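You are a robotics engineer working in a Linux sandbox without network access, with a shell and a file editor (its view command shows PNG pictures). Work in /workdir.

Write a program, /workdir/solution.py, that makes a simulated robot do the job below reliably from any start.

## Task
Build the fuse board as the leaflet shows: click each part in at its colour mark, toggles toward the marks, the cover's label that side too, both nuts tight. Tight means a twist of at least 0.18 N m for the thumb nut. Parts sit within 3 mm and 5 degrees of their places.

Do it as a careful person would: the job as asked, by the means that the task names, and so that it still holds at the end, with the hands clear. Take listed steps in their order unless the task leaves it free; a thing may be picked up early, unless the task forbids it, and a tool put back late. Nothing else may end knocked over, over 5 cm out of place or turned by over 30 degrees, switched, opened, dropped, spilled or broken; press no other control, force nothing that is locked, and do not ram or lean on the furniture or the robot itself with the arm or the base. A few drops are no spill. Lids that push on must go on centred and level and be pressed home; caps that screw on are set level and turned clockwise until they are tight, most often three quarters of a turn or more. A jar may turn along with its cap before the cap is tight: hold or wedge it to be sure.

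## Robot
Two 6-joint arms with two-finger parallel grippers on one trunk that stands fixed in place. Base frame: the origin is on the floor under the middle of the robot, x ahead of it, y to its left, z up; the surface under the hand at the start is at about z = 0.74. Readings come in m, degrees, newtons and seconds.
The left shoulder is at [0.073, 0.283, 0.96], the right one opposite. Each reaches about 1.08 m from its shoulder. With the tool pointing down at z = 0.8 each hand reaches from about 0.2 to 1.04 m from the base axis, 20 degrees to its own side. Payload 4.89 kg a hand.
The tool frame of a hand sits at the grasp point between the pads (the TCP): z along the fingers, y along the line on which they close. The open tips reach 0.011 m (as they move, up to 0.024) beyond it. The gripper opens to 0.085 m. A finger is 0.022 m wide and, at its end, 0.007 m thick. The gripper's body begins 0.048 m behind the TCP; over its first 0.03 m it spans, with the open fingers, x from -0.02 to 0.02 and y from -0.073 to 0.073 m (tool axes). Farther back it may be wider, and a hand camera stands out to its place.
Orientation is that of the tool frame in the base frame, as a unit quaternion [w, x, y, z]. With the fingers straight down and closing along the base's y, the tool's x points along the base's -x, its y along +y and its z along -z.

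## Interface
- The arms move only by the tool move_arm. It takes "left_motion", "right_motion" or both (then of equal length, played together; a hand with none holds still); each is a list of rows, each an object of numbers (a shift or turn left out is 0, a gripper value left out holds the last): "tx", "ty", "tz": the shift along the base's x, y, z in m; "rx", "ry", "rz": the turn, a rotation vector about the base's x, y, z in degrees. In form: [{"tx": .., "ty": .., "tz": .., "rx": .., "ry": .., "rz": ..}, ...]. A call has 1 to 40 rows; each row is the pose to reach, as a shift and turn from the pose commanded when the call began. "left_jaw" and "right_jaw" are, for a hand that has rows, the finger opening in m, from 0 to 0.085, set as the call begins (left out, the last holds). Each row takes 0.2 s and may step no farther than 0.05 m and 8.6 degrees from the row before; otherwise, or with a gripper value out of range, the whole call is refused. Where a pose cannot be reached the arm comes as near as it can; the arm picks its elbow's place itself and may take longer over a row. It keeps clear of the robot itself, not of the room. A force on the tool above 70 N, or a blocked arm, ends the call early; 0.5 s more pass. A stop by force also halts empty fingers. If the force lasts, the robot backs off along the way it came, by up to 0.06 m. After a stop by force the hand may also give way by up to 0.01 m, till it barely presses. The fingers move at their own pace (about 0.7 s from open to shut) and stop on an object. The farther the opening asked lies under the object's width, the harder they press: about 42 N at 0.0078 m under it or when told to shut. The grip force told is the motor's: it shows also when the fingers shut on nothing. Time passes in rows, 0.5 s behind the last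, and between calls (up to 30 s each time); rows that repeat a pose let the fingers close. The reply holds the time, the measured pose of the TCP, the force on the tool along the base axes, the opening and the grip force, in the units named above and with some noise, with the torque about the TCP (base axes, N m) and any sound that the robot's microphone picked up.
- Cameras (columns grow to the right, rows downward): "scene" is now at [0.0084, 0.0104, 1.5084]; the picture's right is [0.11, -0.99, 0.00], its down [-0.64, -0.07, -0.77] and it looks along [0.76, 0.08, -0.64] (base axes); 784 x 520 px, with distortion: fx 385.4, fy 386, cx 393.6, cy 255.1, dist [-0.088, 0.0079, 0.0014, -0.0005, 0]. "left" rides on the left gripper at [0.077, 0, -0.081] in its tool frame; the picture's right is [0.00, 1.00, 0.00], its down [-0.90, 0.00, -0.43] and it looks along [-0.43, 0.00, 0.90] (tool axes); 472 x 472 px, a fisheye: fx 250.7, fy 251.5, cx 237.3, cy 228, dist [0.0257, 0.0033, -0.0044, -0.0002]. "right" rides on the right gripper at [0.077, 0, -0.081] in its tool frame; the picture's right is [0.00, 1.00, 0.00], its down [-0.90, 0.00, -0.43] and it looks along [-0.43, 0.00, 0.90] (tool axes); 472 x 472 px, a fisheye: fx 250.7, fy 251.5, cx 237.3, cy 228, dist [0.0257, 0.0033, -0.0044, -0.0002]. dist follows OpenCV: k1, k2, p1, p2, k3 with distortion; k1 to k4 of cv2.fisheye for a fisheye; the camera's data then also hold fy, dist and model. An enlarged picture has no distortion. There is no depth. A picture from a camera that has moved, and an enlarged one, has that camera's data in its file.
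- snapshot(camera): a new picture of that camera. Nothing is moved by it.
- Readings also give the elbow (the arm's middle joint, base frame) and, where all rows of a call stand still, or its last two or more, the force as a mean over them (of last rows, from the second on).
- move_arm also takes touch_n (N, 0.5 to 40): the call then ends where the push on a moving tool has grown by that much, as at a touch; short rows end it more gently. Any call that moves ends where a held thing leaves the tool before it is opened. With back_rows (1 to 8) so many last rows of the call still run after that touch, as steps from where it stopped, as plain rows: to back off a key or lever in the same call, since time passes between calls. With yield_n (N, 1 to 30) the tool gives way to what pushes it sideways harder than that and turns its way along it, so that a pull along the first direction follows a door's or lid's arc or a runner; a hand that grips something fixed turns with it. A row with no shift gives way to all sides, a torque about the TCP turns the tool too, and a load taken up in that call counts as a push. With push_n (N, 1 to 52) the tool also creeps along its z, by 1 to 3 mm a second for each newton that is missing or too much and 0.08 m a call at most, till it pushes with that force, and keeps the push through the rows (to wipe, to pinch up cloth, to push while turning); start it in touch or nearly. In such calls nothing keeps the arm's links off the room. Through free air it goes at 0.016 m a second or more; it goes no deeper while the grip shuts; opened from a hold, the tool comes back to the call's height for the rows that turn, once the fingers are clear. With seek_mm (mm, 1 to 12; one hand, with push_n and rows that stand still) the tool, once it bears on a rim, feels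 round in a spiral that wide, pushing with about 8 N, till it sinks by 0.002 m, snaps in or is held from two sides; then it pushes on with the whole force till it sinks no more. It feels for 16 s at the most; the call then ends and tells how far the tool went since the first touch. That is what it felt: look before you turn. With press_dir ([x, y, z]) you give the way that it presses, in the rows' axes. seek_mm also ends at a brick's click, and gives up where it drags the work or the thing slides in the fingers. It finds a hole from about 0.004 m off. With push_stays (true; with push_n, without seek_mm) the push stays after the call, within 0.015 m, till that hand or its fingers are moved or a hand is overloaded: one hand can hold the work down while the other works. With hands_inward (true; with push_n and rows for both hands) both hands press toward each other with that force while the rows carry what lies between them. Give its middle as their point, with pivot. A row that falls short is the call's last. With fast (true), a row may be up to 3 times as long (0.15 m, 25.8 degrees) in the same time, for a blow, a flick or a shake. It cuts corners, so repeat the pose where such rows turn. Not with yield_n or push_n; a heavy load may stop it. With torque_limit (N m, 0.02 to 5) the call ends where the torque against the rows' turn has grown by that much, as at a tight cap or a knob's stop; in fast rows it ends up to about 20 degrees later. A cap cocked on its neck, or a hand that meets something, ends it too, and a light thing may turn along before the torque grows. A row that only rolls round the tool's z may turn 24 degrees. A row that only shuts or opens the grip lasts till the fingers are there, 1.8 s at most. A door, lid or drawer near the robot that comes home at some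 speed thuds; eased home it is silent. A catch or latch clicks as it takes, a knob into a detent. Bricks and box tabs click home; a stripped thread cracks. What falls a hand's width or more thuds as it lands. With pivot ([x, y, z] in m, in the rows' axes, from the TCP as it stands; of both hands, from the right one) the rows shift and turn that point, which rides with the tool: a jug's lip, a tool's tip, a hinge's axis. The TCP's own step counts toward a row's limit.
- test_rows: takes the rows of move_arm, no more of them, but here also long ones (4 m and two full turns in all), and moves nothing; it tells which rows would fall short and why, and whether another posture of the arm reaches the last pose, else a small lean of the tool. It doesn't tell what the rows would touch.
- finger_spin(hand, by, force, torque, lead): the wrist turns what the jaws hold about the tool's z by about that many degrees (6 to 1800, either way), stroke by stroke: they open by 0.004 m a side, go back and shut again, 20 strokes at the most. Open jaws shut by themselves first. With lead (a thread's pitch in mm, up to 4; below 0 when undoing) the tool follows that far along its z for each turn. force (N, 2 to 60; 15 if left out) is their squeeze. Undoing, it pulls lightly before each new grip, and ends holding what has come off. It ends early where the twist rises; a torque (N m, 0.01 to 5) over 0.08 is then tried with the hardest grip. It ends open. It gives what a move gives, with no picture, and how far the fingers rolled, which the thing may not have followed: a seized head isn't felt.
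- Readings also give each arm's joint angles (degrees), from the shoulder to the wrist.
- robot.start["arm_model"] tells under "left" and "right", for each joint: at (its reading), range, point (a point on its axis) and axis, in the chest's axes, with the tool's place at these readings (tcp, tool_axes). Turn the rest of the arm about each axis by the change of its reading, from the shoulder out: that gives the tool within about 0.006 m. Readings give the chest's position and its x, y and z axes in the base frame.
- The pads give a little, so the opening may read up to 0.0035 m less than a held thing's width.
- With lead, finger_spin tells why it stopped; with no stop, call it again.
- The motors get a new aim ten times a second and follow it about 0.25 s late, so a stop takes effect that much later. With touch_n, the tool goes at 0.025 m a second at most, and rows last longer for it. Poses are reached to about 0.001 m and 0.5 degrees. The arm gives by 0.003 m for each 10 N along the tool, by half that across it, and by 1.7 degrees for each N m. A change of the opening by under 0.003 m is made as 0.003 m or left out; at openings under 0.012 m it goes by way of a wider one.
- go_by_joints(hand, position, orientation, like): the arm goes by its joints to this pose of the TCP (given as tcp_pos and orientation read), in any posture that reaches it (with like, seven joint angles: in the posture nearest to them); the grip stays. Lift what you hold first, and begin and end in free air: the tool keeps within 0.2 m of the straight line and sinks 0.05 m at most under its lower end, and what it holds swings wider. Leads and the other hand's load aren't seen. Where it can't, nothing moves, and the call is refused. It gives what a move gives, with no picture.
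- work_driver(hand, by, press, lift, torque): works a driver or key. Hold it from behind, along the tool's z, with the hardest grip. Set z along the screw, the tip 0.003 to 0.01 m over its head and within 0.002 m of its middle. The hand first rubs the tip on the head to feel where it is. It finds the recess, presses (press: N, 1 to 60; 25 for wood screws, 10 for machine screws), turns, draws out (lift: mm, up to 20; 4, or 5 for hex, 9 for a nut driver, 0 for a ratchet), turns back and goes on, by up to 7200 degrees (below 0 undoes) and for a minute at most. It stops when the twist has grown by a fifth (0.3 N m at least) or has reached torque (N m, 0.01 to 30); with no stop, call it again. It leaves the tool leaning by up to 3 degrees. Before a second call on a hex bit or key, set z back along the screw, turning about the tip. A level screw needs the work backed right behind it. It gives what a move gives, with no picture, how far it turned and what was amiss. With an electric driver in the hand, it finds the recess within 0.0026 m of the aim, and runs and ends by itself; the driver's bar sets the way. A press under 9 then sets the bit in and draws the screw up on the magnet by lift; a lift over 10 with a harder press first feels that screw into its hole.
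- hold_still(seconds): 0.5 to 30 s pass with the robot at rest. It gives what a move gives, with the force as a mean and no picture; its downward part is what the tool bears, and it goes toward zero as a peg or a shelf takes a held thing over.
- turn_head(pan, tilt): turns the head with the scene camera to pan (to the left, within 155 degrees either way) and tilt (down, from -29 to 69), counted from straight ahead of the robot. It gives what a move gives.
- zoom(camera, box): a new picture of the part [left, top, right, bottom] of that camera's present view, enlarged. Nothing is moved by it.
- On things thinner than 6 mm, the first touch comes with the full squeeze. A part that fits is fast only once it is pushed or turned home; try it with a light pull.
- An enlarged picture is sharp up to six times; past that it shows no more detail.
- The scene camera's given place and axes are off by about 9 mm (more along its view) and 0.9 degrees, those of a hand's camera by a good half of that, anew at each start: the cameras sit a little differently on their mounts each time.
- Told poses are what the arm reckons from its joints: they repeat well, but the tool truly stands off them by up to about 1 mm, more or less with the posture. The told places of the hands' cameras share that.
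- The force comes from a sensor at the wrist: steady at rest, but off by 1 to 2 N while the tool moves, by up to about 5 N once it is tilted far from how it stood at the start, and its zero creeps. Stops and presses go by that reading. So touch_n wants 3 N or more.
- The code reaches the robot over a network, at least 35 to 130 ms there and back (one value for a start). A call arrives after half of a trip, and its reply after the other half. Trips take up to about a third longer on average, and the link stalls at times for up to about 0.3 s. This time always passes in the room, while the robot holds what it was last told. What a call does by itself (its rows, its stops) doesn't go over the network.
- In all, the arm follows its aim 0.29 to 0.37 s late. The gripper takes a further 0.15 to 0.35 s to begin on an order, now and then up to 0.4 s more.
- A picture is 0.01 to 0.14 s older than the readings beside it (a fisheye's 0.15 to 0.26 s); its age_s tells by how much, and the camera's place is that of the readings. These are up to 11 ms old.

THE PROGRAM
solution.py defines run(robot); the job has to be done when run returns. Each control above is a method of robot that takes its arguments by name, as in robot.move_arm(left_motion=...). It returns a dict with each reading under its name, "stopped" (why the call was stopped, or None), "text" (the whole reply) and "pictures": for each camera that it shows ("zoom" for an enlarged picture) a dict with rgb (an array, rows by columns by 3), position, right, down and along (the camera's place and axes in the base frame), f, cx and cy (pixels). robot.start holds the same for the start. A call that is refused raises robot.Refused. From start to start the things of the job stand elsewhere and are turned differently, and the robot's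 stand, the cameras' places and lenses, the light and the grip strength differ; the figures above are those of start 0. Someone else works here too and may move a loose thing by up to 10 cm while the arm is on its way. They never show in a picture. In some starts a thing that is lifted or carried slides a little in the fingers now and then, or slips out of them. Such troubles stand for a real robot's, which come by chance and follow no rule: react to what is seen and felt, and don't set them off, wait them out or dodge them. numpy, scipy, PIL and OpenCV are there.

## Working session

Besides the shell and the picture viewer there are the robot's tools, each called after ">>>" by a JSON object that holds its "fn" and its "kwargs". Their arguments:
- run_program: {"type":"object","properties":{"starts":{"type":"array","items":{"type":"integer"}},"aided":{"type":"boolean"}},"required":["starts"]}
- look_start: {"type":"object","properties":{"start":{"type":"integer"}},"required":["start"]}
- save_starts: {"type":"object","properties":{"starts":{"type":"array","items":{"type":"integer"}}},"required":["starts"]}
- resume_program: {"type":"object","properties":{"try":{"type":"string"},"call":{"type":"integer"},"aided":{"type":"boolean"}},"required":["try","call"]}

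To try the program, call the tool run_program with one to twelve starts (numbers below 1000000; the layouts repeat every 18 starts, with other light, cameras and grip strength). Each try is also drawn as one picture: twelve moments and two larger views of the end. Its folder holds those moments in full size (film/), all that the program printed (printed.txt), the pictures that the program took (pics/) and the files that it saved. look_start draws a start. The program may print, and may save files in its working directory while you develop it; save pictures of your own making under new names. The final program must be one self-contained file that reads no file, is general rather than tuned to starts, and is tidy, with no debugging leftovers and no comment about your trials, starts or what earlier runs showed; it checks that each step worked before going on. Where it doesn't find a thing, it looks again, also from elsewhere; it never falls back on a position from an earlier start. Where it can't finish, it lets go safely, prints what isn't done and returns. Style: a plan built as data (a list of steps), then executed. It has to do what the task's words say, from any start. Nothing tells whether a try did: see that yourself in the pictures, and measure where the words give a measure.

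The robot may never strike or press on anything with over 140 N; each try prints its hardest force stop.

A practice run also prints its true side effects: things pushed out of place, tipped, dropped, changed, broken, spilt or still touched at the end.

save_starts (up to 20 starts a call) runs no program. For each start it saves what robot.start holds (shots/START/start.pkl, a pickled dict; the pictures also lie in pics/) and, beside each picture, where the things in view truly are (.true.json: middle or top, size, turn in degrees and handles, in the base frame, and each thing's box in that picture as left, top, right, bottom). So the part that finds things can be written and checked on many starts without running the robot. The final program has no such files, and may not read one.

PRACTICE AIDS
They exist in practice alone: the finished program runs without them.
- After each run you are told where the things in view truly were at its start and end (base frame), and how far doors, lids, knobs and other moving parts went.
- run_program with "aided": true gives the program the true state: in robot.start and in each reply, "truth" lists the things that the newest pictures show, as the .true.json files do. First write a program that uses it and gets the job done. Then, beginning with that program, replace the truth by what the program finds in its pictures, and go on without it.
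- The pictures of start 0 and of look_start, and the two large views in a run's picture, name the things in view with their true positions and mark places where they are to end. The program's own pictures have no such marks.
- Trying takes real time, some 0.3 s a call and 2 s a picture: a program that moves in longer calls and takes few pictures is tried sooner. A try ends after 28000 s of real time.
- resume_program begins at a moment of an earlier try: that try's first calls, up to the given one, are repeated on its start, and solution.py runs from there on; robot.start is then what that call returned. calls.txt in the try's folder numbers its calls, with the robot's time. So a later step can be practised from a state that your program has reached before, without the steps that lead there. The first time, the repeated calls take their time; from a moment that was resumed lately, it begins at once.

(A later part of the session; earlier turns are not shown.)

```bash
cd /workdir && cat src/30_vision.py
```

```text
# ---------------------------------------------------------------- pictures

NO_PICTURE = (255, 0, 255)          # fills what no picture shows


def colour_labels(rgb):
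    """One of COLOURS for each pixel of a picture that is scaled so that lit white is 1."""
    hue, saturation, value = cv2.split(cv2.cvtColor(np.ascontiguousarray(rgb, np.float32), cv2.COLOR_RGB2HSV))
    labels = np.where(value > 0.58, WHITE, GREY).astype(np.uint8)
    cool = (hue > 190) & (hue < 250)
    labels[cool & (saturation > 0.13)] = TABLE
    labels[(value < 0.1) | ((value < 0.24) & (labels != TABLE))] = BLACK
    strong = (saturation > 0.36) & (saturation * value > 0.1)
    for low, high, colour in ((0, 11, RED), (335, 360, RED), (11, 34, ORANGE), (34, 70, YELLOW), (80, 175, GREEN)):
        labels[strong & (hue >= low) & (hue <= high)] = colour
    labels[cool & (saturation > 0.44) & (saturation * value > 0.25 - 0.2 * saturation)] = BLUE
    labels[strong & (abs(hue - 300) < 20)] = HIDDEN
    return labels


class Camera:
    """What is learnt of a camera: how it truly sits on its mount, and how it renders white."""

    def __init__(self):
        self.mount = np.eye(4)
        self.white = None


class View:
    """An enlarged (pinhole) picture. `blinds` are boxes known to hide what lies behind them."""

    def __init__(self, picture, camera, blinds=None):
        self.rgb = cv2.GaussianBlur(np.asarray(picture["rgb"], np.float32), (0, 0), 0.8)
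        self.told, self.camera = told_camera_pose(picture), camera
        self.f, self.centre = picture["f"], np.array([picture["cx"], picture["cy"]]) - 0.4
        self.size = np.array(self.rgb.shape[1::-1])
        self.blinds = Boxes.join([]) if blinds is None else blinds

    def behind(self, boxes):
        """The same view with more blinds."""
        view = copy.copy(self)
        view.blinds = Boxes.join([self.blinds, boxes])
        return view

    @property
    def T(self):
        return self.told @ self.camera.mount

    @property
    def eye(self):
        return self.T[:3, 3]

    def project(self, points):
        local = apply(inv(self.T), points)
        return self.centre + self.f * local[..., :2] / np.maximum(local[..., 2:], 1e-4)

    def shows(self, points, border=1.0):
        """Which points (n, 3) lie in the picture and before the blinds."""
        pixels = self.project(points)
        shown = ((pixels >= border) & (pixels <= self.size - 1 - border)).all(1)
        shown[shown] = self.blinds.nearest(self.eye, points[shown] - self.eye) > 1
        return shown

    def sample(self, pixels):
        """Colours at a grid (n, m, 2) of pixels, scaled so that lit white is 1."""
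        pixels = pixels.astype(np.float32)
        rgb = cv2.remap(self.rgb, pixels[..., 0], pixels[..., 1], cv2.INTER_LINEAR, borderValue=NO_PICTURE)
        return rgb / self.camera.white

    def labels(self, points):
        """The colours seen at a grid (n, m, 3) of points."""
        return colour_labels(self.sample(self.project(points)))


def stitch(tiles):
    """One picture from enlarged pictures that a camera took without moving."""
    f = np.median([tile["f"] for tile in tiles])
    low = np.min([-np.array([t["cx"], t["cy"]]) / t["f"] for t in tiles], 0)
    high = np.max([(np.shape(t["rgb"])[1::-1] - np.array([t["cx"], t["cy"]])) / t["f"] for t in tiles], 0)
    size, centre = np.int32((high - low) * f), -low * f
    rgb = np.full((size[1], size[0], 3), NO_PICTURE, np.uint8)
    for tile in sorted(tiles, key=lambda t: t["f"]):
        scale = f / tile["f"]
        offset = centre - 0.4 - scale * (np.array([tile["cx"], tile["cy"]]) - 0.4)
        cv2.warpAffine(np.ascontiguousarray(tile["rgb"], np.uint8), np.c_[scale * np.eye(2), offset], rgb.shape[1::-1],
                       rgb, cv2.INTER_LINEAR, cv2.BORDER_TRANSPARENT)
    return dict(tiles[0], rgb=rgb, f=f, cx=centre[0], cy=centre[1])


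def raw_pixels(lens, points):
    """Where points (in a camera's frame) lie in its plain, distorted picture."""
    angle = np.arctan2(np.linalg.norm(points[:, :2], axis=1), points[:, 2])
    k = lens["dist"]
    if len(k) == 4:
        radius = angle * np.polyval([k[3], k[2], k[1], k[0], 1], angle ** 2)
    else:
        radius = np.tan(angle) * np.polyval([k[4], k[1], k[0], 1], np.tan(angle) ** 2)
    return unit(points[:, :2]) * radius[:, None] * lens["f"] + (lens["cx"], lens["cy"])


def told_camera_pose(picture):
    u, _, vt = np.linalg.svd(np.array([picture[k] for k in ("right", "down", "along")], float).T)
    return pose(picture["position"], u @ vt)


# ---------------------------------------------------------------- fitting a shape to the edges in pictures

# Edge points (in the thing's frame), the pixels where they were found, the picture's normals there,
# their weights (per pixel of miss, in metres) and how many points were looked for.
Matches = namedtuple("Matches", "view point pixel normal weight index sought")


def match_edges(shape, T, view, span):
    """Look for the visible edges of the thing at T, up to `span` metres to either side."""
    e, eye = shape.edges, apply(inv(T), view.eye)
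    distance = np.linalg.norm(eye - e.point, axis=1)
    sight = (eye - e.point) / distance[:, None]
    facing = dots(e.faces, sight[:, None])
    scale = view.f / apply(inv(view.T) @ T, shape.middle)[2]
    reach = float(np.clip(span * scale, 2, 30))
    wide = (facing * e.depths * scale > 1.2 * reach + 1) & (facing > 0.1)
    crease = ~e.flat & (facing > 0).all(1)
    usable = np.where(e.flat, facing[:, 0] > 0.25, wide.any(1)) & (abs(dots(e.way, sight)) < 0.95)

    # A rounded edge shows its outline a little inside the corner.
    corner = e.faces.sum(1)
    side = unit(np.cross(e.way, sight))
    out = np.where((e.flat | (facing[:, 0] > facing[:, 1]))[:, None], e.faces[:, 1], e.faces[:, 0])
    side *= np.sign(dots(side, out))[:, None]
    bulge = np.where((crease & wide.all(1))[:, None], unit(corner), side)
    point = e.point + np.where(e.flat[:, None], 0, e.rounding[:, None] * (bulge - corner))

    k = np.nonzero(usable)[0]
    probe = e.point[k] + 0.3 * MM * np.where(e.flat[k, None], e.faces[k, 0], corner[k])
    k = k[shape.solid.nearest(eye, probe - eye) > 1]
    k = k[view.shows(apply(T, point[k]), reach + 3)]
    if not len(k):
        return Matches(view, point[k], np.zeros((0, 2)), np.zeros((0, 2)), np.zeros(0), k, k)
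    pixel = view.project(apply(T, point[k]))
    along = unit(view.project(apply(T, point[k] + MM * e.way[k])) - pixel)
    normal = along[:, ::-1] * (-1, 1)
    normal *= np.sign(dots(normal, view.project(apply(T, point[k] + MM * side[k])) - pixel))[:, None]

    steps = np.arange(-reach - 3, reach + 3.01, 0.5)
    line = pixel[:, None] + steps[:, None] * normal[:, None]
    rgb = sum(view.sample(line + o * along[:, None]) for o in (-1.5, 0, 1.5)) / 3
    slope = np.linalg.norm(rgb[:, 7:-5] - rgb[:, 5:-7], axis=2)
    steps = steps[6:-6]
    inside = LIKENESS[e.colour[k, None], colour_labels(rgb)[:, :-12]] > 0
    score = slope * np.where(inside, 1, 0.3) * np.exp(-0.5 * (steps / reach) ** 2)
    score[:, 1:-1] *= (slope[:, 1:-1] >= slope[:, :-2]) & (slope[:, 1:-1] >= slope[:, 2:])
    best = score[:, 1:-1].argmax(1) + 1
    rows = np.arange(len(k))
    near = np.clip(best[:, None] + np.arange(-3, 4), 0, len(steps) - 1)
    peak = np.maximum(slope[rows[:, None], near] - 0.6 * slope[rows, best][:, None], 0) + 1e-9
    pixel = pixel + normal * ((peak * steps[near]).sum(1) / peak.sum(1))[:, None]
    weight = np.where(crease & wide.all(1), 0.5, 1)[k] / scale
    found = score[rows, best] > 0.015
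    return Matches(view, point[k][found], pixel[found], normal[found], weight[found], k[found], k)


def misses(m, T):
    """How far (m) the matched edge points of the thing at T lie from where they were found."""
    return dots(m.view.project(apply(T, m.point)) - m.pixel, m.normal) * m.weight


# How far a thing may lie off a guess: shifts (m) and turns (radians) along three axes.
ON_TABLE = np.array([0.01, 0.01, 0.0005, 0.004, 0.004, 0.2])
IN_FINGERS = np.array([0.002, 0.0005, 0.002, 0.004, 0.03, 0.004])
ANYHOW = np.array([0.01, 0.01, 0.01, 0.2, 0.2, 0.2])
EDGE_NOISE = 0.0005

Fit = namedtuple("Fit", "T support count")


def fit(shape, guess, views, spans, loose, axes=None):
    """Refine a pose on the edges in the views, searching over ever smaller spans (mm).

    `support` is the share of the `count` visible edge points that were found where they belong.
    """
    pivot, x, T = pose(apply(guess, shape.middle), axes), np.zeros(6), guess
    for span in spans:
        found = [match_edges(shape, T, view, span * MM) for view in views]
        for _ in range(4):
            miss = np.concatenate([misses(m, T) for m in found])
            slopes = np.concatenate([miss_slopes(m, T, pivot) for m in found])
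            weight = 1 / (1 + (miss / (0.3 * span * MM)) ** 2) / EDGE_NOISE ** 2
            x = x - np.linalg.solve(slopes.T * weight @ slopes + np.diag(loose ** -2),
                                    slopes.T @ (weight * miss) + x / loose ** 2)
            T = pivot @ twist(x) @ inv(pivot) @ guess
    near = sum((abs(misses(m, T)) < np.maximum(0.8 * m.weight, 0.3 * MM)).sum() for m in found)
    count = sum(len(m.sought) for m in found)
    return Fit(T, near / max(count, 1), count)


def miss_slopes(m, T, pivot):
    """How the misses change with shifts along, and turns about, the axes of `pivot`."""
    points, camera = apply(T, m.point), m.view.T
    local = apply(inv(camera), points)
    across = np.c_[m.normal, -dots(m.normal, local[:, :2]) / local[:, 2]] * (m.view.f * m.weight / local[:, 2])[:, None]
    across = across @ camera[:3, :3].T
    return np.c_[across @ pivot[:3, :3], np.cross(points - pivot[:3, 3], across) @ pivot[:3, :3]]


def calibrate(shape, sightings, guess, loose, noise=EDGE_NOISE):
    """Find the mount of one camera, and the pose of a thing, from pairs of a view and the pose it seems to show."""
    camera, x = sightings[0][0].camera, np.zeros(12)
    spread = np.r_[loose, [0.007] * 3, [0.012] * 3]

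    def settle(x):
        camera.mount = twist(x[6:] * spread[6:])
        return guess @ twist(x[:6] * spread[:6])

    def residuals(x):
        T = settle(x)
        miss = np.concatenate([misses(m, T) for m in found])
        return np.r_[np.sign(miss) * np.sqrt(np.log1p((miss / scale) ** 2)) * scale / noise, x]

    found = [match_edges(shape, T, view, MM) for view, T in sightings]
    for scale in (0.05, 0.5 * MM, 0.3 * MM):
        x = least_squares(residuals, x, max_nfev=12).x
        T = settle(x)
        found = [match_edges(shape, T, view, 1.2 * MM) for view, _ in sightings]
    return fit(shape, T, [view for view, _ in sightings], (1,), loose)


# ---------------------------------------------------------------- finding a shape by its colours

def sight_grid(view, centre, radius, count):
    """Rays from the eye through a square grid round `centre`, and the labels seen along them."""
    ahead = unit(centre - view.eye)
    side = unit(np.cross(ahead, view.T[:3, 1]))
    steps = np.linspace(-radius, radius, count)
    points = centre + steps[:, None, None] * np.cross(ahead, side) + steps[None, :, None] * side
    return (points - view.eye).reshape(-1, 3), view.labels(points)


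# How well a thing's colours agree with a picture (-1 to 1), the share of it that is in sight, and
# the pixels' labels where it should show each of its colours.
Agreement = namedtuple("Agreement", "match shown labels")


def colour_match(shape, T, view):
    rays, labels = sight_grid(view, apply(T, shape.middle), 1.15 * shape.radius, 90)
    expected, depth = shape.colours_seen(T, view.eye, rays)
    labels, body = labels.ravel(), np.nonzero(expected >= 0)[0]
    shown = body[(depth[body] < view.blinds.nearest(view.eye, rays[body])) & (labels[body] != HIDDEN)]
    return Agreement(LIKENESS[expected[shown], labels[shown]].sum() / max(len(shown), 1), len(shown) / max(len(body), 1),
                     {colour: labels[shown][expected[shown] == colour] for colour in set(shape.colours)})


Spot = namedtuple("Spot", "worth match T")


def spot(shape, stances, view, place, margin):
    """Find the thing within `margin` of a place on a level surface, in one of some stances.

    A stance is a pose with the thing's middle over the origin. `worth` is the area (m2) that it explains.
    """
    cell = shape.radius / 17
    half, extra = 20, int(np.ceil(margin / cell))
    centre = place + Z * np.mean([apply(T, shape.middle)[2] for T in stances])
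    rays, labels = sight_grid(view, centre, (half + extra) * cell, 2 * (half + extra) + 1)
    labels[(view.blinds.nearest(view.eye, rays) < 1).reshape(labels.shape)] = HIDDEN
    rays = rays.reshape(*labels.shape, 3)
    inner = rays[extra:len(rays) - extra, extra:len(rays) - extra].reshape(-1, 3)
    evidence = {c: LIKENESS[c][labels] for c in set(shape.colours)}
    own = (np.max(list(evidence.values()), 0) > 0.5).astype(np.float32)
    best = Spot(-np.inf, -1, None)
    for stance in stances:
        middle = apply(stance, shape.middle)
        T = shift(*(centre - middle)) @ stance
        expected = shape.colours_seen(T, view.eye, inner)[0].reshape(2 * half + 1, -1)
        body = (expected >= 0).astype(np.float32)
        score = sum(cv2.matchTemplate(e, (expected == c).astype(np.float32), cv2.TM_CCORR) for c, e in evidence.items())
        score -= 0.3 * cv2.matchTemplate(own, cv2.dilate(body, np.ones((5, 5))) - body, cv2.TM_CCORR)
        row, column = np.unravel_index(score.argmax(), score.shape)
        if score[row, column] * cell ** 2 > best.worth:
            ray = rays[row + half, column + half]
            found = view.eye + ray * (place[2] + middle[2] - view.eye[2]) / ray[2]
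            best = Spot(score[row, column] * cell ** 2, score[row, column] / body.sum(), shift(*(found - middle)) @ stance)
    return best


def turned_about(rests, step):
    return [turn(Z, angle) @ rest for rest in rests for angle in np.arange(0, 360, step)]


def stance_of(shape, T, height):
    """The pose T brought over the origin, from a surface at that height."""
    return shift(*-(apply(T, shape.middle) * (1, 1, 0) + height * Z)) @ T


def spot_finely(shape, guess, view, height, margin=0.01):
    """As `spot`, close to a guess on a surface at that height."""
    stances = [turn(Z, angle) @ stance_of(shape, guess, height) for angle in range(-9, 10, 3)]
    return spot(shape, stances, view, np.r_[apply(guess, shape.middle)[:2], height], margin)


class Plan:
    """A view redrawn as seen from above, for things that lie at the height z."""

    def __init__(self, view, low, high, z, cell):
        xs, ys = (np.arange(low[k], high[k], cell) for k in (0, 1))
        self.points = np.stack(np.broadcast_arrays(xs[:, None], ys[None], z), 2)
        self.cell, self.labels = cell, view.labels(self.points)
        for corners in view.blinds.corners().reshape(-1, 8, 3):
            if (apply(inv(view.T), corners)[:, 2] > 0.02).any() and corners[:, 2].min() < view.eye[2] - 0.02:
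                drop = np.minimum(corners[:, 2:] - view.eye[2], -0.002)
                shadow = (view.eye + (corners - view.eye) * (z - view.eye[2]) / drop)[:, :2]
                hull = cv2.convexHull(np.int32(np.clip((shadow - low[:2])[:, ::-1] / cell, -3e4, 3e4)))
                cv2.fillConvexPoly(self.labels, hull, HIDDEN)

    def blobs(self, colour, least):
        """The points of each patch of that colour with at least that area (m2), the largest first."""
        mask = (LIKENESS[colour] > 0.5)[self.labels].astype(np.uint8)
        mask = cv2.morphologyEx(mask, cv2.MORPH_OPEN, np.ones((3, 3)))
        count, index, stats, _ = cv2.connectedComponentsWithStats(mask)
        areas = stats[:, cv2.CC_STAT_AREA] * self.cell ** 2
        return [self.points[index == k] for k in np.argsort(-areas) if k > 0 and areas[k] > least]
```

```bash
cd /workdir && cat src/40_arm.py src/45_rig.py
```

```text
# ---------------------------------------------------------------- the arms

DOWN = pose(axes=np.diag([-1.0, 1.0, -1.0]))
HAND_CAMERA = pose((0.077, 0, -0.081), np.array([(0, 1, 0), (-0.9024, 0, -0.4308), (-0.4308, 0, 0.9024)]).T)
WIDEST = 0.085


def tip_reach(opening):
    """How far the finger tips reach beyond the TCP: the fingers swing on links."""
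    return np.sqrt(0.05715 ** 2 - (opening / 2 - 0.005) ** 2) - 0.0328


@functools.lru_cache(256)
def gripper_boxes(opening):
    """The gripper in its tool frame; the first two boxes are the pads."""
    g, tip = opening / 2 / MM, tip_reach(opening) / MM
    finger = [(11, g, g + 7, tip - 37.5, tip), (7, g + 7, g + 13.5, tip - 37.5, tip - 6),
              (15, g, g + 31, tip - 60, tip - 37.5), (19.5, g / 2, g + 12, -84, tip - 55),
              (14, g + 12, max(g + 33, 66), -93, tip - 55)]
    spans = [(-x, x, s * y0, s * y1, z0, z1) for x, y0, y1, z0, z1 in finger for s in (-1, 1)]
    return Boxes.from_mm(spans + [(-20, 20, -42, 42, -100, -48), (-38, 38, -38, 38, -190, -100),
                                  (-53, -28, -19, 19, -118, -81), (35, 97, -17, 17, -125, -75)])


class Arm:
    """Kinematics of one arm, elbow up. Joints: pan, shoulder, elbow and the three of the wrist."""

    def __init__(self, model, chest):
        point, axis = np.array(model["point"]), np.array(model["axis"])
        self.side = np.sign(axis[0][2])
        self.base = point[0] + chest
        self.upper, self.fore = (np.linalg.norm(np.cross(point[b] - point[a], axis[1])) for a, b in ((1, 3), (3, 4)))
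        self.aside = (point[5] - point[0]) @ axis[1]
        self.wrist = abs((point[6] - point[5]) @ axis[5])
        self.tool = abs((np.array(model["tcp"]) - point[5]) @ axis[6])
        self.limits = np.delete(np.array(model["range"]), 2, 0) + (2, -2)
        self.limits[2, 0] = 14          # short of a straight elbow
        self.limits[4] = 25, 155        # and of the wrist's dead points

    def _frames(self, q):
        pan = shift(*self.base) @ turn(Z, self.side * q[0])
        upper = pan @ turn(Y, q[1])
        fore = upper @ shift(z=self.upper) @ turn(Y, q[2])
        wrist = fore @ shift(z=self.fore) @ turn(Y, -q[3])
        tool = (wrist @ shift(self.wrist, self.aside) @ turn(X, -self.side * (q[4] - 90))
                @ turn(Z, -self.side * q[5]) @ DOWN @ shift(z=self.tool))
        return upper, fore, wrist, tool

    def tool_pose(self, q):
        return self._frames(q)[3]

    def joints(self, T):
        """The joint angles that put the tool at T, or None."""
        x, y, z = T[:3, 3] - self.tool * T[:3, 2] - self.base
        if np.hypot(x, y) < abs(self.aside) + 0.1:
            return None
        pan = np.arctan2(y, x) - np.arcsin(self.aside / np.hypot(x, y))
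        M = (turn(Z, -np.degrees(pan)) @ T @ DOWN)[:3, :3]
        pitch, lean, roll = np.arctan2(M[0, 2], M[2, 2]), np.arcsin(np.clip(-M[1, 2], -1, 1)), np.arctan2(M[1, 0], M[1, 1])
        out = x * np.cos(pan) + y * np.sin(pan) - self.wrist * np.cos(pitch)
        up = z + self.wrist * np.sin(pitch)
        cosine = (out ** 2 + up ** 2 - self.upper ** 2 - self.fore ** 2) / (2 * self.upper * self.fore)
        if abs(cosine) > 1:
            return None
        elbow = np.arccos(cosine)
        shoulder = np.arctan2(out, up) - np.arctan2(self.fore * np.sin(elbow), self.upper + self.fore * cosine)
        q = np.degrees([self.side * pan, shoulder, elbow, shoulder + elbow - pitch,
                        np.pi / 2 - self.side * lean, -self.side * roll])
        return q if ((q > self.limits[:, 0]) & (q < self.limits[:, 1])).all() else None

    def links(self, q):
        """Boxes round the arm's links, from the wrist inward."""
        upper, fore, wrist, tool = self._frames(q)
        s, aside = self.side, self.aside / MM
        return Boxes.join([
            Boxes.from_mm([(-40, 40, -40, 40, -self.tool / MM - 58, -190)]).at(tool),
            Boxes.from_mm([(-58, self.wrist / MM, aside - 40, aside + 40, -40, 40),
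                           (-42, 42, -50 * s, aside, -42, 42)]).at(wrist),
            Boxes.from_mm([(-45, 45, -38 * s, 52 * s, 0, self.fore / MM)]).at(fore),
            Boxes.from_mm([(-60, 60, 0, 210 * s, -60, self.upper / MM + 60)]).at(upper)])


# ---------------------------------------------------------------- the robot's readings, pictures and moves

ROW_KEYS, ROW_SHIFT, ROW_TURN = ("tx", "ty", "tz", "rx", "ry", "rz"), 0.048, 8.4


def spaced(start, poses, step=ROW_SHIFT):
    """Rows from `start` along a path of poses, as long as the robot allows them."""
    def length(A, B):
        distance, angle = apart(A, B)
        return max(distance / step, angle / ROW_TURN)

    fine = [start]
    for goal in poses:
        origin, count = fine[-1], int(4 * length(fine[-1], goal)) + 1
        fine += [between(origin, goal, (k + 1) / count) for k in range(count)]
    rows = [start]
    for here, following in zip(fine, fine[1:]):
        if length(rows[-1], following) > 1:
            rows.append(here)
    return rows[1:] + fine[-1:]


class Rig:
    def __init__(self, robot):
        self.robot, self.state = robot, dict(robot.start)
        self.arms = {hand: Arm(robot.start["arm_model"][hand], np.array(robot.start["chest position"])) for hand in HANDS}
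        self.lenses = dict(robot.start["pictures"])
        self.cameras = {name: Camera() for name in self.lenses}
        self.perch = {hand: inv(self.tool(hand)) @ told_camera_pose(self.lenses[hand]) for hand in HANDS}
        self.sounds = ""

    def call(self, control, **arguments):
        try:
            reply = getattr(self.robot, control)(**arguments)
        except self.robot.Refused as refusal:
            raise Setback(f"{control} was refused: {refusal}") from refusal
        self.state.update(reply)
        self.sounds += str(reply.get("heard") or "")
        return reply

    def tool(self, hand):
        w, x, y, z = self.state[hand + "_orientation"]
        return pose(self.state[hand + "_tcp_pos"], Rotation.from_quat([x, y, z, w]).as_matrix())

    def joints(self, hand):
        return np.delete(self.state[hand + "_joint angles"], 2)

    def opening(self, hand):
        return self.state[hand + "_opening"]

    def force(self, hand):
        return np.array(self.state[hand + "_ft_force"])

    def body(self, hand):
        return Boxes.join([gripper_boxes(self.opening(hand)).at(self.tool(hand)), self.arms[hand].links(self.joints(hand))])

    def follow(self, hand, poses, step=ROW_SHIFT, rest=1, **options):
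        """Take the tool along a path and let it rest there for some rows; returns why it was stopped, or None."""
        base = self.tool(hand)
        rows = spaced(base, poses, step)
        rows += rows[-1:] * rest
        while rows:
            batch = list(itertools.takewhile(lambda T: apart(base, T)[1] < 170, rows[:40]))
            motion = [np.r_[T[:3, 3] - base[:3, 3], np.degrees(rotvec(T @ inv(base)))] for T in batch]
            motion = [dict(zip(ROW_KEYS, row.round(5).tolist())) for row in motion]
            stopped = self.call("move_arm", **{hand + "_motion": motion}, **options)["stopped"]
            if stopped:
                return stopped
            base, rows = batch[-1], rows[len(batch):]
        return None

    def move(self, hand, poses, within=0.002, **options):
        """As `follow`, where anything but arriving is a setback."""
        for way in (poses, poses[-1:], poses[-1:]):
            stopped = self.follow(hand, way, **options)
            distance, angle = apart(self.tool(hand), poses[-1])
            if stopped or distance > 0.02:
                break
            if distance < within and angle < 0.5 + within / MM / 2:
                return
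        if stopped or distance > 0.004 or angle > 2.5:
            raise Setback(f"the {hand} hand did not arrive ({stopped or 'out of reach'})")

    def set_jaws(self, hand, opening):
        self.follow(hand, [self.tool(hand)], rest=0, **{hand + "_jaw": float(np.clip(opening, 0, WIDEST))})

    def press(self, hand, force, **options):
        """Push straight down with that force."""
        return self.follow(hand, [self.tool(hand)], rest=8, push_n=force, press_dir=[0, 0, -1], **options)

    def turn_head(self, pan, tilt):
        self.call("turn_head", pan=float(pan), tilt=float(tilt))
        self.lenses["scene"] = self.call("snapshot", camera="scene")["pictures"]["scene"]

    def camera_pose(self, name):
        told = self.tool(name) @ self.perch[name] if name in HANDS else told_camera_pose(self.lenses[name])
        return told @ self.cameras[name].mount

    def look(self, name, points=None, detail=np.inf):
        """A view of some points (or of all there is), with about `detail` metres to a pixel."""
        lens = self.lenses[name]
        size = np.array(np.shape(lens["rgb"])[1::-1])
        low, high, f = -0.55 * size / lens["f"], 0.55 * size / lens["f"], 0
        if points is not None:
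            local = apply(inv(self.camera_pose(name)), points)
            flat = np.clip(local[:, :2] / np.maximum(local[:, 2:], 0.01), low, high)
            low, high = flat.min(0) - 0.02, flat.max(0) + 0.02
            f = min(np.linalg.norm(local.mean(0)) / detail, 5 * lens["f"])
        counts = np.maximum(np.ceil((high - low) * f / size - 0.25), 1).astype(int)
        half = 0.52 * size * ((high - low) / counts / size).max()
        tiles = []
        for index in itertools.product(*map(range, counts)):
            centre = low + (high - low) * (np.array(index) + 0.5) / counts
            grid = np.stack(np.meshgrid(*np.linspace(centre - half, centre + half, 5).T, [1], indexing="ij"), 3)
            u, v = raw_pixels(lens, grid.reshape(-1, 3)).T.reshape(2, 5, 5)
            first = np.clip((u[0].max(), v[:, 0].max()), 0, size - 12)
            last = np.clip((u[-1].min() + 1, v[:, -1].min() + 1), first + 12, size)
            tiles.append(self.call("zoom", camera=name, box=np.r_[first, last].astype(int).tolist())["pictures"]["zoom"])
        return View(stitch(tiles), self.cameras[name], Boxes.join(self.body(hand) for hand in HANDS))

    def path(self, hand, goal, carried, obstacles):
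        """A free way to `goal` that is nowhere lower than its ends, or None.

        The tool turns as it does when the joints go straight there; `carried` is what rides with it.
        """
        arm, start = self.arms[hand], self.tool(hand)
        first, last = self.joints(hand), arm.joints(goal)
        if last is None:
            return None
        count = int(max(abs(last - first).max() / 6, apart(start, goal)[0] / 0.03)) + 2
        floor = min(carried.at(T).lowest() for T in (start, goal))
        for hump, pull in ((0, 0), (0.06, 0), (0.03, 0.1), (0.15, 0.1), (0.1, 0.25), (0.3, 0.25)):
            poses = []
            for share in np.arange(1, count) / count:
                T = arm.tool_pose(first + share * (last - first))
                bulge = np.sin(np.pi * share) ** 0.7 * (hump * Z + pull * unit((arm.base - T[:3, 3]) * (1, 1, 0)))
                for position in (between(start, goal, share)[:3, 3], T[:3, 3]):
                    there = pose(position + bulge, T[:3, :3])
                    there = raised(there, max(0, floor - carried.at(there).lowest()))
                    q = arm.joints(there)
                    if q is not None and Boxes.join([carried.at(there), arm.links(q)]).clears(obstacles):
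                        poses.append(there)
                        break
                else:
                    break
            else:
                return poses + [goal]
        return None
```

```bash
cd /workdir && cat src/50_survey.py src/60_grips.py
```

```text
# ---------------------------------------------------------------- what stands on the table

def guess_white(view):
    rgb = view.rgb.reshape(-1, 3)
    dimmest = rgb.min(1)
    return np.median(rgb[dimmest >= np.percentile(dimmest, 98.5)], 0)


def board_white(view, board):
    """The colour of the board's floor round its marks."""
    xs = np.arange(-90, 91, 3) * MM
    floor = np.stack(np.broadcast_arrays(xs[None], np.array([[-38], [-34], [-61]]) * MM, FLOOR * MM), 2)
    rgb = (view.sample(view.project(apply(board, floor))) * view.camera.white).reshape(-1, 3)
    return np.median(rgb[rgb.sum(1) >= np.percentile(rgb.sum(1), 60)], 0)


class Table:
    """The table's top (a frame in its middle, x away from the robot) and the room round it."""

    LEAFLET_WIDTH, LEAFLET_LENGTH, LEAFLET_LEAN = 418, 300, 28

    def __init__(self, view, z):
        patches = Plan(view, (0.1, -1.3), (1.7, 1.3), z, 0.004).blobs(TABLE, 0.2)
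        if not patches:
            raise Setback("no table in sight")
        corners = cv2.boxPoints(cv2.minAreaRect(np.float32(patches[0][:, :2])))
        self.T = shift(*corners.mean(0), z) @ turn(Z, (heading(corners[1] - corners[0]) + 45) % 90 - 45)
        self.z, self.half = z, abs(apply(inv(self.T), patches[0])[:, :2]).max(0)
        x, y = self.half / MM
        walls = Boxes.from_mm([(x, x + 300, -y - 300, y + 300, -700, 1500), (-x, x, -y - 400, -y - 120, -700, 1500),
                               (-x, x, y + 120, y + 400, -700, 1500)])
        self.leaflet = self._leaflet(view)
        self.room = Boxes.join([walls.at(self.T), self.leaflet])

    def _leaflet(self, view):
        """The leaflet is found as the outline that has the table's colour outside it and nowhere inside."""
        w, lean = self.LEAFLET_WIDTH / 2, turn(Y, self.LEAFLET_LEAN)
        is_table = colour_labels(view.rgb / view.camera.white) == TABLE

        def outline(by):
            foot = [(0, y, -by) for y in np.linspace(10 - w, w - 10, 20)]
            sides = [(0, sign * (w + by), up) for sign in (-1, 1) for up in np.linspace(10, 90, 8)]
            return apply(lean, np.array(foot + sides) * MM)

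        def count(points, places):
            pixels = np.clip(view.project(apply(self.T, points + places[:, None])).round(), 0, view.size - 1).astype(int)
            return is_table[pixels[..., 1], pixels[..., 0]].sum(1)

        centre, middle, score = np.array([self.half[0] / 2, 0, 0]), 0, 0
        for step, reach, angles in ((12 * MM, (16, 40), range(-20, 21, 4)), (2 * MM, (8, 8), range(-3, 4))):
            places = centre + step * np.array([(i, j, 0) for i in range(-reach[0], reach[0] + 1)
                                               for j in range(-reach[1], reach[1] + 1)])
            band, angles = 1.5 * step / MM + 3, middle + np.array(angles)
            scores = np.array([count(apply(turn(Z, a), outline(band)), places)
                               - 3 * count(apply(turn(Z, a), outline(-band)), places) for a in angles])
            score = scores.max()
            rows, columns = np.nonzero(scores == score)
            middle, centre = np.median(angles[rows]), np.median(places[columns], 0)
        if score < 12:
            raise Setback("no leaflet in sight")
        sheet = Boxes.from_mm([(0, 100, -w, w, 0, self.LEAFLET_LENGTH)])
        return sheet.at(self.T @ shift(*centre) @ turn(Z, middle) @ lean)

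    def inset(self, points):
        """How far inside the table's edges points lie."""
        return (self.half - abs(apply(inv(self.T), points)[..., :2])).min(-1)

    def corners(self):
        return apply(self.T, [(a * self.half[0], b * self.half[1], 0) for a in (-1, 1) for b in (-1, 1)])

    def plan(self, view, above):
        corners = self.corners()
        plan = Plan(view, corners.min(0), corners.max(0), self.z + above, 0.0015)
        plan.labels[self.inset(plan.points) < 0.004] = HIDDEN
        return plan


def find_board(view, table):
    """The board's pose, from its red mark and the rest of its colours."""
    best = None
    bare = copy.copy(view)
    bare.blinds = table.leaflet
    for blob in table.plan(bare, FLOOR * MM).blobs(RED, 150e-6):
        red = np.r_[blob.mean(0)[:2], table.z]
        marks = np.array([(x + d * w / 3, -51, FLOOR) for x, w, _ in RAIL_MARKS for d in (-1, 0, 1)]) * MM
        poses = [shift(*red) @ turn(Z, a) @ shift(-marks[1, 0], -marks[1, 1]) for a in range(0, 360, 2)]
        seen = view.labels(np.array([apply(T, marks) for T in poses]))
        hits = (LIKENESS[np.repeat([colour for _, _, colour in RAIL_MARKS], 3), seen] > 0.5).sum(1)
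        if hits.max() >= 15:
            T = poses[int(np.median(np.nonzero(hits == hits.max())[0]))]
            found = fit(BOARD, T, [view], (6, 4, 3, 2, 1.5), ON_TABLE * (1, 1, 20, 3, 3, 1))
            if best is None or found.support > best.support:
                best = found
    if best is None or best.support < 0.4:
        raise Setback("no board in sight")
    return best.T


class Thing:
    """A part of some kind at the pose T."""

    def __init__(self, kind, T):
        self.kind, self.T = kind, T

    @property
    def middle(self):
        return apply(self.T, self.kind.shape.middle)

    @property
    def boxes(self):
        return (self.kind.shape.hull if self.kind is COVER else self.kind.shape.solid).at(self.T)


Sighting = namedtuple("Sighting", "score thing")


def tells(kind, labels):
    """Whether the labels seen where a part should show its telling colour are of that colour, and of no other."""
    others = np.isin(labels, [colour for colour in (RED, GREEN, BLUE) if colour != kind.colour])
    return len(labels) >= 30 and (LIKENESS[kind.colour, labels] > 0.5).mean() > 0.3 and others.mean() < 0.08


def judge(kind, guess, view, spans, loose=ON_TABLE):
    """Fit a part near a guess, read either way round; it scores up to 1 by its edges and colours."""
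    best = Sighting(0, Thing(kind, guess))
    for reading in kind.readings:
        found = fit(kind.shape, guess @ reading, [view], spans, loose)
        match, shown, labels = colour_match(kind.shape, found.T, view)
        score = (found.support + match) / 2
        if shown > 0.5 and found.count >= 20 and min(found.support, match) > 0.45 and tells(kind, labels[kind.colour]):
            best = max(best, Sighting(score, Thing(kind, found.T)), key=lambda s: s.score)
    return best


def sightings_at(blob, kind, view, table):
    """What a patch of a part's telling colour may be: that part in its two likeliest rests."""
    place, size = np.r_[blob.mean(0)[:2], table.z], np.ptp(blob[:, :2], axis=0).max()
    if size > 6 * kind.shape.radius or (kind is COVER and size < 0.05):
        return []
    margin = 0.7 * kind.shape.radius + size / 4
    spots = sorted((spot(kind.shape, turned_about([rest], 15), view, place, margin) for rest in kind.rests),
                   key=lambda s: -s.match)
    spans = (12, 7, 4, 2.5, 1.5) if kind is COVER else (4, 2.5, 1.5)
    return [judge(kind, spot_finely(kind.shape, s.T, view, table.z).T, view, spans)
            for s in spots[:3] if s.match > max(0.3, spots[0].match - 0.2)]


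def find_parts(view, table, wanted, within=np.inf):
    """Look on the table for parts of the wanted kinds (a list, with repeats).

    What is known already belongs among the view's blinds. Only what lies `within` so far of the
    point under the camera is looked at.
    """
    wanted, found = list(wanted), []
    for least_score in (0.7, 0.6):
        for kind in [kind for kind in KINDS if kind in wanted]:
            blobs = [blob for blob in table.plan(view, 0.015).blobs(kind.colour, 100e-6)
                     if np.linalg.norm((blob.mean(0) - view.eye)[:2]) < within]
            sightings = [s for blob in blobs[:10] for s in sightings_at(blob, kind, view, table)]
            for score, thing in sorted(sightings, key=lambda s: -s.score):
                alone = thing.boxes.grown(-3 * MM).clears(view.blinds)
                if kind in wanted and score > least_score and alone and table.inset(thing.middle) > -0.005:
                    wanted.remove(kind)
                    found.append(thing)
                    view = view.behind(thing.boxes.grown(MM))
    return found


def find_in_fingers(shape, tool, held, view):
    """The pose of a part in the tool's frame, near `held` or slid between the pads; None if it is not there."""
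    def refine(guess):
        found = fit(shape, tool @ guess, [view], (3, 1.8, 1.2, 0.8), IN_FINGERS, tool[:3, :3])
        return found.support + colour_match(shape, found.T, view).match, found

    score, found = refine(held)
    if found.count < 30:
        return held
    if found.support < 0.65:
        pads = shift(z=0.01)
        guesses = [shift(x, 0, z) @ pads @ turn(Y, angle) @ inv(pads) @ held for x in np.arange(-2, 3) * 0.005
                   for z in np.arange(-1, 4) * 0.005 for angle in (-40, -28, -18, -9, 0, 9, 18, 28, 40)]
        guesses.sort(key=lambda guess: -colour_match(shape, tool @ guess, view).match)
        other, elsewhere = max(map(refine, guesses[:6]), key=lambda pair: pair[0])
        if other > score + 0.15:
            found = elsewhere
    return inv(tool) @ found.T if found.support > 0.4 else None


# ---------------------------------------------------------------- choosing grips and stops on the way

JAW_ROOM = 0.011            # the jaws open this much wider than a part
CRUISE = 0.095              # between places, nothing on the tool is lower than this over the table
STEEPEST = 60               # the most that the tool leans from straight down

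# The tool at T in a part's frame, closing on `width`, may be shifted by any of `offsets`. For each,
# `contact` is the middle of the pads' patch on the part and `cost` grows as that patch shrinks.
Grip = namedtuple("Grip", "T width offsets contact cost")


@functools.lru_cache(2)
def grips_of(kind):
    grips = []
    for rank, (axis, span) in enumerate(kind.zones):
        zone = Boxes.from_mm([span])
        centre, half = zone.centre[0], zone.half[0]
        width, (u, v) = 2 * half @ axis, np.eye(3)[axis == 0]
        steps = np.linspace(-1, 1, 29)[1::2]
        face = (steps[:, None, None] * (half @ u) * u + steps[:, None] * (half @ v) * v).reshape(-1, 3)
        for angle in np.radians(np.arange(0, 360, 5)):
            along = np.cos(angle) * u + np.sin(angle) * v
            side = np.cross(axis, along)
            s, d = face @ side, face @ along
            sides = np.arange(-9, 10) * 1.5 * MM
            depths = np.arange(d.min() + 0.005, min(d.max() + 0.008, d.min() + 0.04), MM)
            tips = np.stack(np.meshgrid(sides, depths), 2).reshape(-1, 2)
            covered = (abs(s - tips[:, :1]) < 0.011) & (d < tips[:, 1:]) & (d > tips[:, 1:] - 0.0375)
            area = covered.mean(1) * 4 * (half @ u) * (half @ v)
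            contact = centre + covered @ face / np.maximum(covered.sum(1), 1)[:, None]
            offsets = tips @ np.array([side, along])
            for sign in (1, -1):
                T = pose(centre - tip_reach(width) * along, np.array([sign * side, sign * axis, along]).T)
                free = gripper_boxes(min(width + 0.004, WIDEST)).at(T).gaps(kind.shape.solid, offsets, most=0.002) > 0.0015
                good = free & (area > 35e-6)
                if good.any():
                    cost = 120e-6 / area[good] + abs(tips[good, 0]) / 0.03 + 0.8 * min(rank, 3)
                    grips.append(Grip(T, width, offsets[good], contact[good], cost))
    return grips


class Place:
    """A pose of a part, with the cost of holding it there in each grip.

    `leaning` is the usual lean of the tool; its camera should be toward the `open_side`, if there is one.
    """

    def __init__(self, planner, T, leaning=50, steepest=STEEPEST, open_side=np.zeros(3)):
        self.planner, self.T, self.leaning, self.open_side, self.known = planner, T, leaning, open_side, {}
        down = -np.array([grip.T[:3, 2] for grip in planner.grips]) @ np.array([(T @ a)[2, :3] for a in planner.kind.alike]).T
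        self.lean = np.degrees(np.arccos(np.clip(down, -1, 1)))
        self.usable = self.lean < steepest + 1

    def costs(self, hand, k):
        """For each offset of grip k: the least cost, and the turn among those alike that gives it."""
        if (hand, k) not in self.known:
            kind, grip = self.planner.kind, self.planner.grips[k]
            costs = np.full((len(kind.alike), len(grip.offsets)), np.inf)
            for a in np.nonzero(self.usable[k])[0]:
                T = self.T @ kind.alike[a]
                costs[a] = (self.planner.holding_costs(hand, grip, T) + (self.lean[k, a] / self.leaning) ** 2
                            + 2 * ((T @ grip.T)[:3, 0] @ self.open_side < 0))
            self.known[hand, k] = costs.min(0), costs.argmin(0)
        return self.known[hand, k]


# A hand takes a part (read as being at `source`) with the tool at `grip` in its frame, and sets it at `target`.
Carry = namedtuple("Carry", "cost hand grip width source target final")


class Planner:
    """Finds how a part gets to its seat: at once, or set down and gripped anew on the way."""

    def __init__(self, bench, step, without=None, grips=None):
        self.bench, self.kind, self.grips = bench, step.kind, grips or grips_of(step.kind)
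        self.obstacles, self.board = bench.obstacles(without), bench.board_boxes().grown(1.5 * MM)
        self.clutter = bench.clutter(without)
        board = bench.board["scene"]
        self.seat = Place(self, board @ step.seat, 18, step.steepest, board[:3, 0] * step.aside)
        self.routes = {}

    def holding_costs(self, hand, grip, T):
        """For each offset of the grip on the part at T: the cost, or inf where the hand cannot come down there."""
        tool, offsets = T @ grip.T, grip.offsets @ T[:3, :3].T
        arm, barred = self.bench.rig.arms[hand], np.full(len(offsets), np.inf)
        shut, wide = (gripper_boxes(min(grip.width + room, WIDEST)).at(tool) for room in (0, JAW_ROOM))
        height = shut.lowest() + offsets[:, 2] - self.bench.table.z
        if height.max() < 0.002:
            return barred
        middle = shift(*offsets[height >= 0.002].mean(0)) @ tool
        low, high = (arm.joints(raised(middle, by)) for by in (-0.003, CRUISE + 0.01))
        if low is None or high is None or abs(low - high).max() > 60:
            return barred
        if not Boxes.join([arm.links(low), arm.links(high)]).clears(self.bench.table.room):
            return barred
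        room, free = (Boxes.join([shut, wide]).gaps(boxes, offsets, CRUISE, most)
                      for boxes, most in ((self.clutter, 0.006), (self.board, MM)))
        lever = np.linalg.norm((apply(T, grip.contact) - apply(T, self.kind.shape.middle))[:, :2], axis=1)
        strain = (max(0, 40 - low[2]) / 25) ** 2 + (max(0, abs(low[5]) - 120) / 60) ** 2 + (hand == "left") * 0.05
        cost = lever / 0.02 + (1 - room / 0.006) + strain
        return np.where((height >= 0.002) & (room > 0) & (free > 0), cost, np.inf)

    def carry(self, source, target):
        """The cheapest single carry between two places, or None."""
        best = None
        shared = np.nonzero(source.usable.any(1) & target.usable.any(1))[0]
        floor = [self.grips[k].cost.min() + sum((p.lean[k].min() / p.leaning) ** 2 for p in (source, target)) for k in shared]
        for least, k in sorted(zip(floor, shared)):
            for hand in HANDS if best is None or least + 0.5 < best.cost else ():
                grip, (taking, a) = self.grips[k], source.costs(hand, k)
                if np.isfinite(taking).any():
                    setting, b = target.costs(hand, k)
                    costs = grip.cost + taking + setting
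                    n = costs.argmin()
                    if costs[n] < (best.cost if best else np.inf):
                        best = Carry(costs[n], hand, shift(*grip.offsets[n]) @ grip.T, grip.width,
                                     source.T @ self.kind.alike[a[n]], target.T @ self.kind.alike[b[n]], target is self.seat)
        return best

    def stops(self):
        """Places on the table where the part may be set down, upright or on its side; the handiest first."""
        stops = []
        for point in self.bench.free_spots(self.kind.shape.radius, self.obstacles):
            for rest in self.kind.rests[:3]:
                for angle in (0, 180, 90, 270, 45, 135, 225, 315)[::2 if len(self.kind.alike) > 1 else 1]:
                    T = shift(*point) @ turn(Z, angle) @ rest
                    if self.kind.shape.hull.at(T).grown(0.005).clears(self.obstacles, CRUISE):
                        stops.append(Place(self, T))
        return stops

    def route(self, place, carries, enough=10):
        """The first carry of a cheap way to the seat in so many carries (with the cost of all), or None."""
        if (place, carries) not in self.routes:
            found = [self.carry(place, self.seat)] if carries == 1 else []
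            for stop in self.stops if carries > 1 else ():
                onward = stop is not place and self.route(stop, carries - 1, 1)
                first = onward and self.carry(place, stop)
                if first:
                    found.append(first._replace(cost=first.cost + onward.cost))
                    if len(found) == enough:
                        break
            self.routes[place, carries] = min(filter(None, found), key=lambda c: c.cost, default=None)
        return self.routes[place, carries]

    def next_carry(self, T):
        place = Place(self, T)
        if any(np.isfinite(place.costs(hand, k)[0]).any() for k in np.nonzero(place.usable.any(1))[0] for hand in HANDS):
            for carries in (1, 2, 3, 4):
                if self.route(place, carries):
                    return self.route(place, carries)
        return None
```

```bash
cd /workdir && cat src/70_bench.py
```

```text
# ---------------------------------------------------------------- what is known of the bench, and how it is learnt

TABLE_HEIGHT = 0.74
PARKED = {"right": shift(0.45, -0.36, 1.27) @ DOWN, "left": shift(0.45, 0.36, 1.27) @ DOWN}
ON_BOARD = np.array([0.002, 0.002, 0.0005, 0.002, 0.002, 0.003])


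def looking_at(point, distance, axes):
    """The tool's pose, turned as `axes`, from which its camera looks at a point."""
    return shift(*(point - apply(axes @ HAND_CAMERA, distance * Z))) @ axes


class Bench:
    """The table, the board, the loose parts and those in place.

    Each arm reckons a little differently, so `board` holds the board's pose for each camera.
    """

    def __init__(self, rig, kinds):
        self.rig, self.wanted = rig, list(kinds)
        self.table, self.board, self.loose, self.assembly = None, {}, [], BOARD

    def board_boxes(self, camera="scene"):
        return self.assembly.solid.at(self.board[camera])

    def clutter(self, without=None):
        return Boxes.join([self.table.room.grown(0.012)] + [t.boxes.grown(0.004) for t in self.loose if t is not without])

    def obstacles(self, without=None):
        return Boxes.join([self.clutter(without), self.board_boxes().grown(MM)] if self.board else [])

    def blinds(self, without=None, camera="scene"):
        return Boxes.join([self.table.leaflet, self.board_boxes(camera)] + [t.boxes for t in self.loose if t is not without])

    def free_spots(self, radius, obstacles):
        """Points on the table with room round them, well apart; the open ones near the board first."""
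        steps = [np.arange(0.03 + radius - half, half - radius - 0.03, 0.015) for half in self.table.half]
        points = apply(self.table.T, [(x, y, 0) for x in steps[0] for y in steps[1]])
        room = obstacles.distances(points + 0.005 * Z).min(0) - radius
        handy = self.board["scene"][:3, 3] * (0, 1, 1) + 0.62 * X
        cost = np.linalg.norm((points - handy) * (1.5, 1, 0), axis=1) - 5 * np.minimum(room, 0.06)
        spots = []
        for k in np.argsort(cost):
            if room[k] > 0 and len(spots) < 10 and all(np.linalg.norm(points[k] - spot) > 0.07 for spot in spots):
                spots.append(points[k])
        return spots

    # ------------------------------------------------------------ getting about

    def carried(self, hand, load=None):
        return Boxes.join([gripper_boxes(self.rig.opening(hand))] + ([] if load is None else [load]))

    def can_be_at(self, hand, T):
        arm = self.rig.arms[hand]
        q = arm.joints(T)
        return q is not None and Boxes.join([self.carried(hand).at(T), arm.links(q)]).grown(0.01).clears(self.obstacles())

    def over(self, hand, T, load=None):
        """T, raised till all that rides with the tool is at the height for travel."""
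        return raised(T, max(0, self.table.z + CRUISE - self.carried(hand, load).at(T).lowest()))

    def rise(self, hand, load=None):
        goal = self.over(hand, self.rig.tool(hand), load)
        if apart(goal, self.rig.tool(hand))[0] > 0.004:
            self.rig.move(hand, [raised(self.rig.tool(hand), 0.004), goal], within=0.004, step=0.025, rest=0)

    def travel(self, hand, goal, load=None, rest=3, **options):
        other = HANDS[hand == HANDS[0]]
        if goal is not PARKED[hand]:
            self.park(other)
        obstacles = Boxes.join([self.obstacles(), self.rig.body(other).grown(0.015)])
        path = self.rig.path(hand, goal, self.carried(hand, load), obstacles)
        if path is None and goal is not PARKED[hand]:
            self.park(hand, load)
            path = self.rig.path(hand, goal, self.carried(hand, load), obstacles)
        if path is None:
            raise Setback(f"no free way for the {hand} hand")
        self.rig.move(hand, path, rest=rest, **options)

    def park(self, hand, load=None):
        if apart(self.rig.tool(hand), PARKED[hand])[0] > 0.01:
            if self.table:
                self.rise(hand, load)
            self.travel(hand, PARKED[hand], load, within=0.005, rest=0)

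    # ------------------------------------------------------------ learning the bench

    def learn(self):
        """Find the table and the board, calibrate the three cameras on the board, and find the parts."""
        rig, scene = self.rig, self.rig.cameras["scene"]
        for hand in HANDS:
            self.park(hand)
        rig.turn_head(0, 45)
        wide = rig.look("scene")
        scene.white = guess_white(wide)
        self.table = Table(wide, TABLE_HEIGHT)
        view = self.overview()
        self.board["scene"] = seen = find_board(view, self.table)
        scene.white = board_white(view, seen)
        for hand in HANDS:
            self.board[hand] = self.calibrate_hand(hand)
        self.board["scene"] = between(*(self.board[hand] for hand in HANDS), 0.5)
        calibrate(BOARD, [(view, seen)], self.board["scene"], ON_BOARD / 10, noise=0.006)
        self.table = Table(wide, self.board["scene"][2, 3])
        self.survey()

    def overview(self):
        return self.rig.look("scene", np.r_[self.table.corners() - 0.02 * Z, self.table.corners() + 0.08 * Z], 0.0009)

    def viewpoints(self, hand, point, distance, count):
        """Some poses, as unlike each other as may be, from which the hand's camera can look at a point."""
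        arm, poses = self.rig.arms[hand], []
        outward = np.cross(unit((point - arm.base) * (1, 1, 0)), Z)
        for lean, angle in itertools.product((10, 28, 0), range(-150, 151, 30)):
            T = self.over(hand, looking_at(point, distance, turn(outward, lean) @ turn(Z, angle) @ DOWN))
            if (T @ HAND_CAMERA)[2, 2] < -0.7 and self.can_be_at(hand, T):
                poses.append(T)
        chosen = sorted(poses, key=lambda T: (T @ HAND_CAMERA)[2, 2])[:1]
        while len(chosen) < min(count, len(poses)):
            chosen.append(max(poses, key=lambda T: min(apart(T, U)[1] + 2 * np.degrees(np.linalg.norm(T[:3, 2] - U[:3, 2]))
                                                       for U in chosen)))
        return sorted(chosen, key=lambda T: arm.joints(T)[5])

    def calibrate_hand(self, hand):
        camera, rough, sightings = self.rig.cameras[hand], self.board["scene"], []
        for T in self.viewpoints(hand, rough[:3, 3], 0.25, 6):
            self.travel(hand, T)
            view = self.rig.look(hand, BOARD.hull.grown(0.02).at(rough).corners(), 0.0005)
            camera.white = guess_white(view) if camera.white is None else camera.white
            try:
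                seen = find_board(view, self.table)
            except Setback:
                continue
            sightings.append((view, fit(BOARD, seen, [view], (2, 1.5, 1), ANYHOW).T))
        if len(sightings) < 3:
            raise Setback(f"the {hand} camera did not make out the board")
        camera.white = np.median([board_white(view, T) for view, T in sightings], 0)
        level = shift(*sightings[0][1][:3, 3]) @ turn(Z, heading(sightings[0][1][:, 0]))
        found = calibrate(BOARD, sightings, level, ON_TABLE * (2, 2, 20, 0.5, 0.5, 1))
        if found.support < 0.5:
            raise Setback(f"the {hand} camera's views of the board disagree")
        return found.T

    def missing(self):
        kinds = list(self.wanted)
        for thing in self.loose:
            kinds.remove(thing.kind)
        return kinds

    def survey(self):
        """Find the loose parts anew, from ever more places till all are found."""
        self.loose = []
        for view, within in self.survey_views():
            self.loose += find_parts(view.behind(self.blinds()), self.table, self.missing(), within)
            if not self.missing():
                return

    def survey_views(self):
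        """Views of the table from above, then from the head, then from above once more and closer."""
        for height, places in ((0.42, [(-0.08, y, 0) for y in (-0.42, -0.15, 0.12, 0.38)]),
                               (0.3, [(x, y, a) for y in (-0.55, -0.3, -0.1, 0.1, 0.3, 0.55) for x, a in ((-0.22, 90), (0.02, -90))])):
            for x, y, angle in places:
                hand, point = HANDS[y > 0], apply(self.table.T, (x, y, 0))
                for lean in (0, 15, 30):
                    axes = turn(Y, -lean) @ turn(Z, angle) @ DOWN
                    T = shift(*(point + (height - 0.08) * -axes[:3, 2] - 0.077 * axes[:3, 0])) @ axes
                    if self.can_be_at(hand, T):
                        self.travel(hand, T)
                        reach = Boxes.from_mm([(-650, 650, -650, 650, 0, 0)]).corners() * height
                        yield self.rig.look(hand, point + reach, 0.0007), 0.7 * height
                        break
            for hand in HANDS:
                self.park(hand)
            yield self.overview(), np.inf

    def examine(self, hand, thing):
        """Measure where a loose part lies, with the camera of the hand that is over it."""
        shape = thing.kind.shape
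        view = self.rig.look(hand, shape.hull.grown(0.02).at(thing.T).corners(), 0.0004).behind(self.blinds(thing, hand))
        guess = spot_finely(shape, thing.T, view, self.board[hand][2, 3], 0.015).T
        score, seen = judge(thing.kind, guess, view, (3, 1.8, 1.2, 0.8))
        if score < 0.55:
            self.loose.remove(thing)
            raise Setback(f"the {thing.kind.name} is not where it was")
        thing.T = seen.T

    def examine_board(self, hand, load=None):
        """Measure where the board lies, with all that is fitted to it."""
        T, tool = self.board[hand], self.rig.tool(hand)
        blinds = Boxes.join([t.boxes for t in self.loose] + ([] if load is None else [load.at(tool)]))
        view = self.rig.look(hand, self.assembly.hull.at(T).corners(), 0.0005).behind(blinds.grown(MM))
        found = fit(self.assembly, T, [view], (3, 2, 1.2, 0.8), ON_BOARD)
        if found.support < 0.55:
            raise Setback("the board is not where it was")
        self.board = {camera: found.T @ inv(T) @ U for camera, U in self.board.items()}
```

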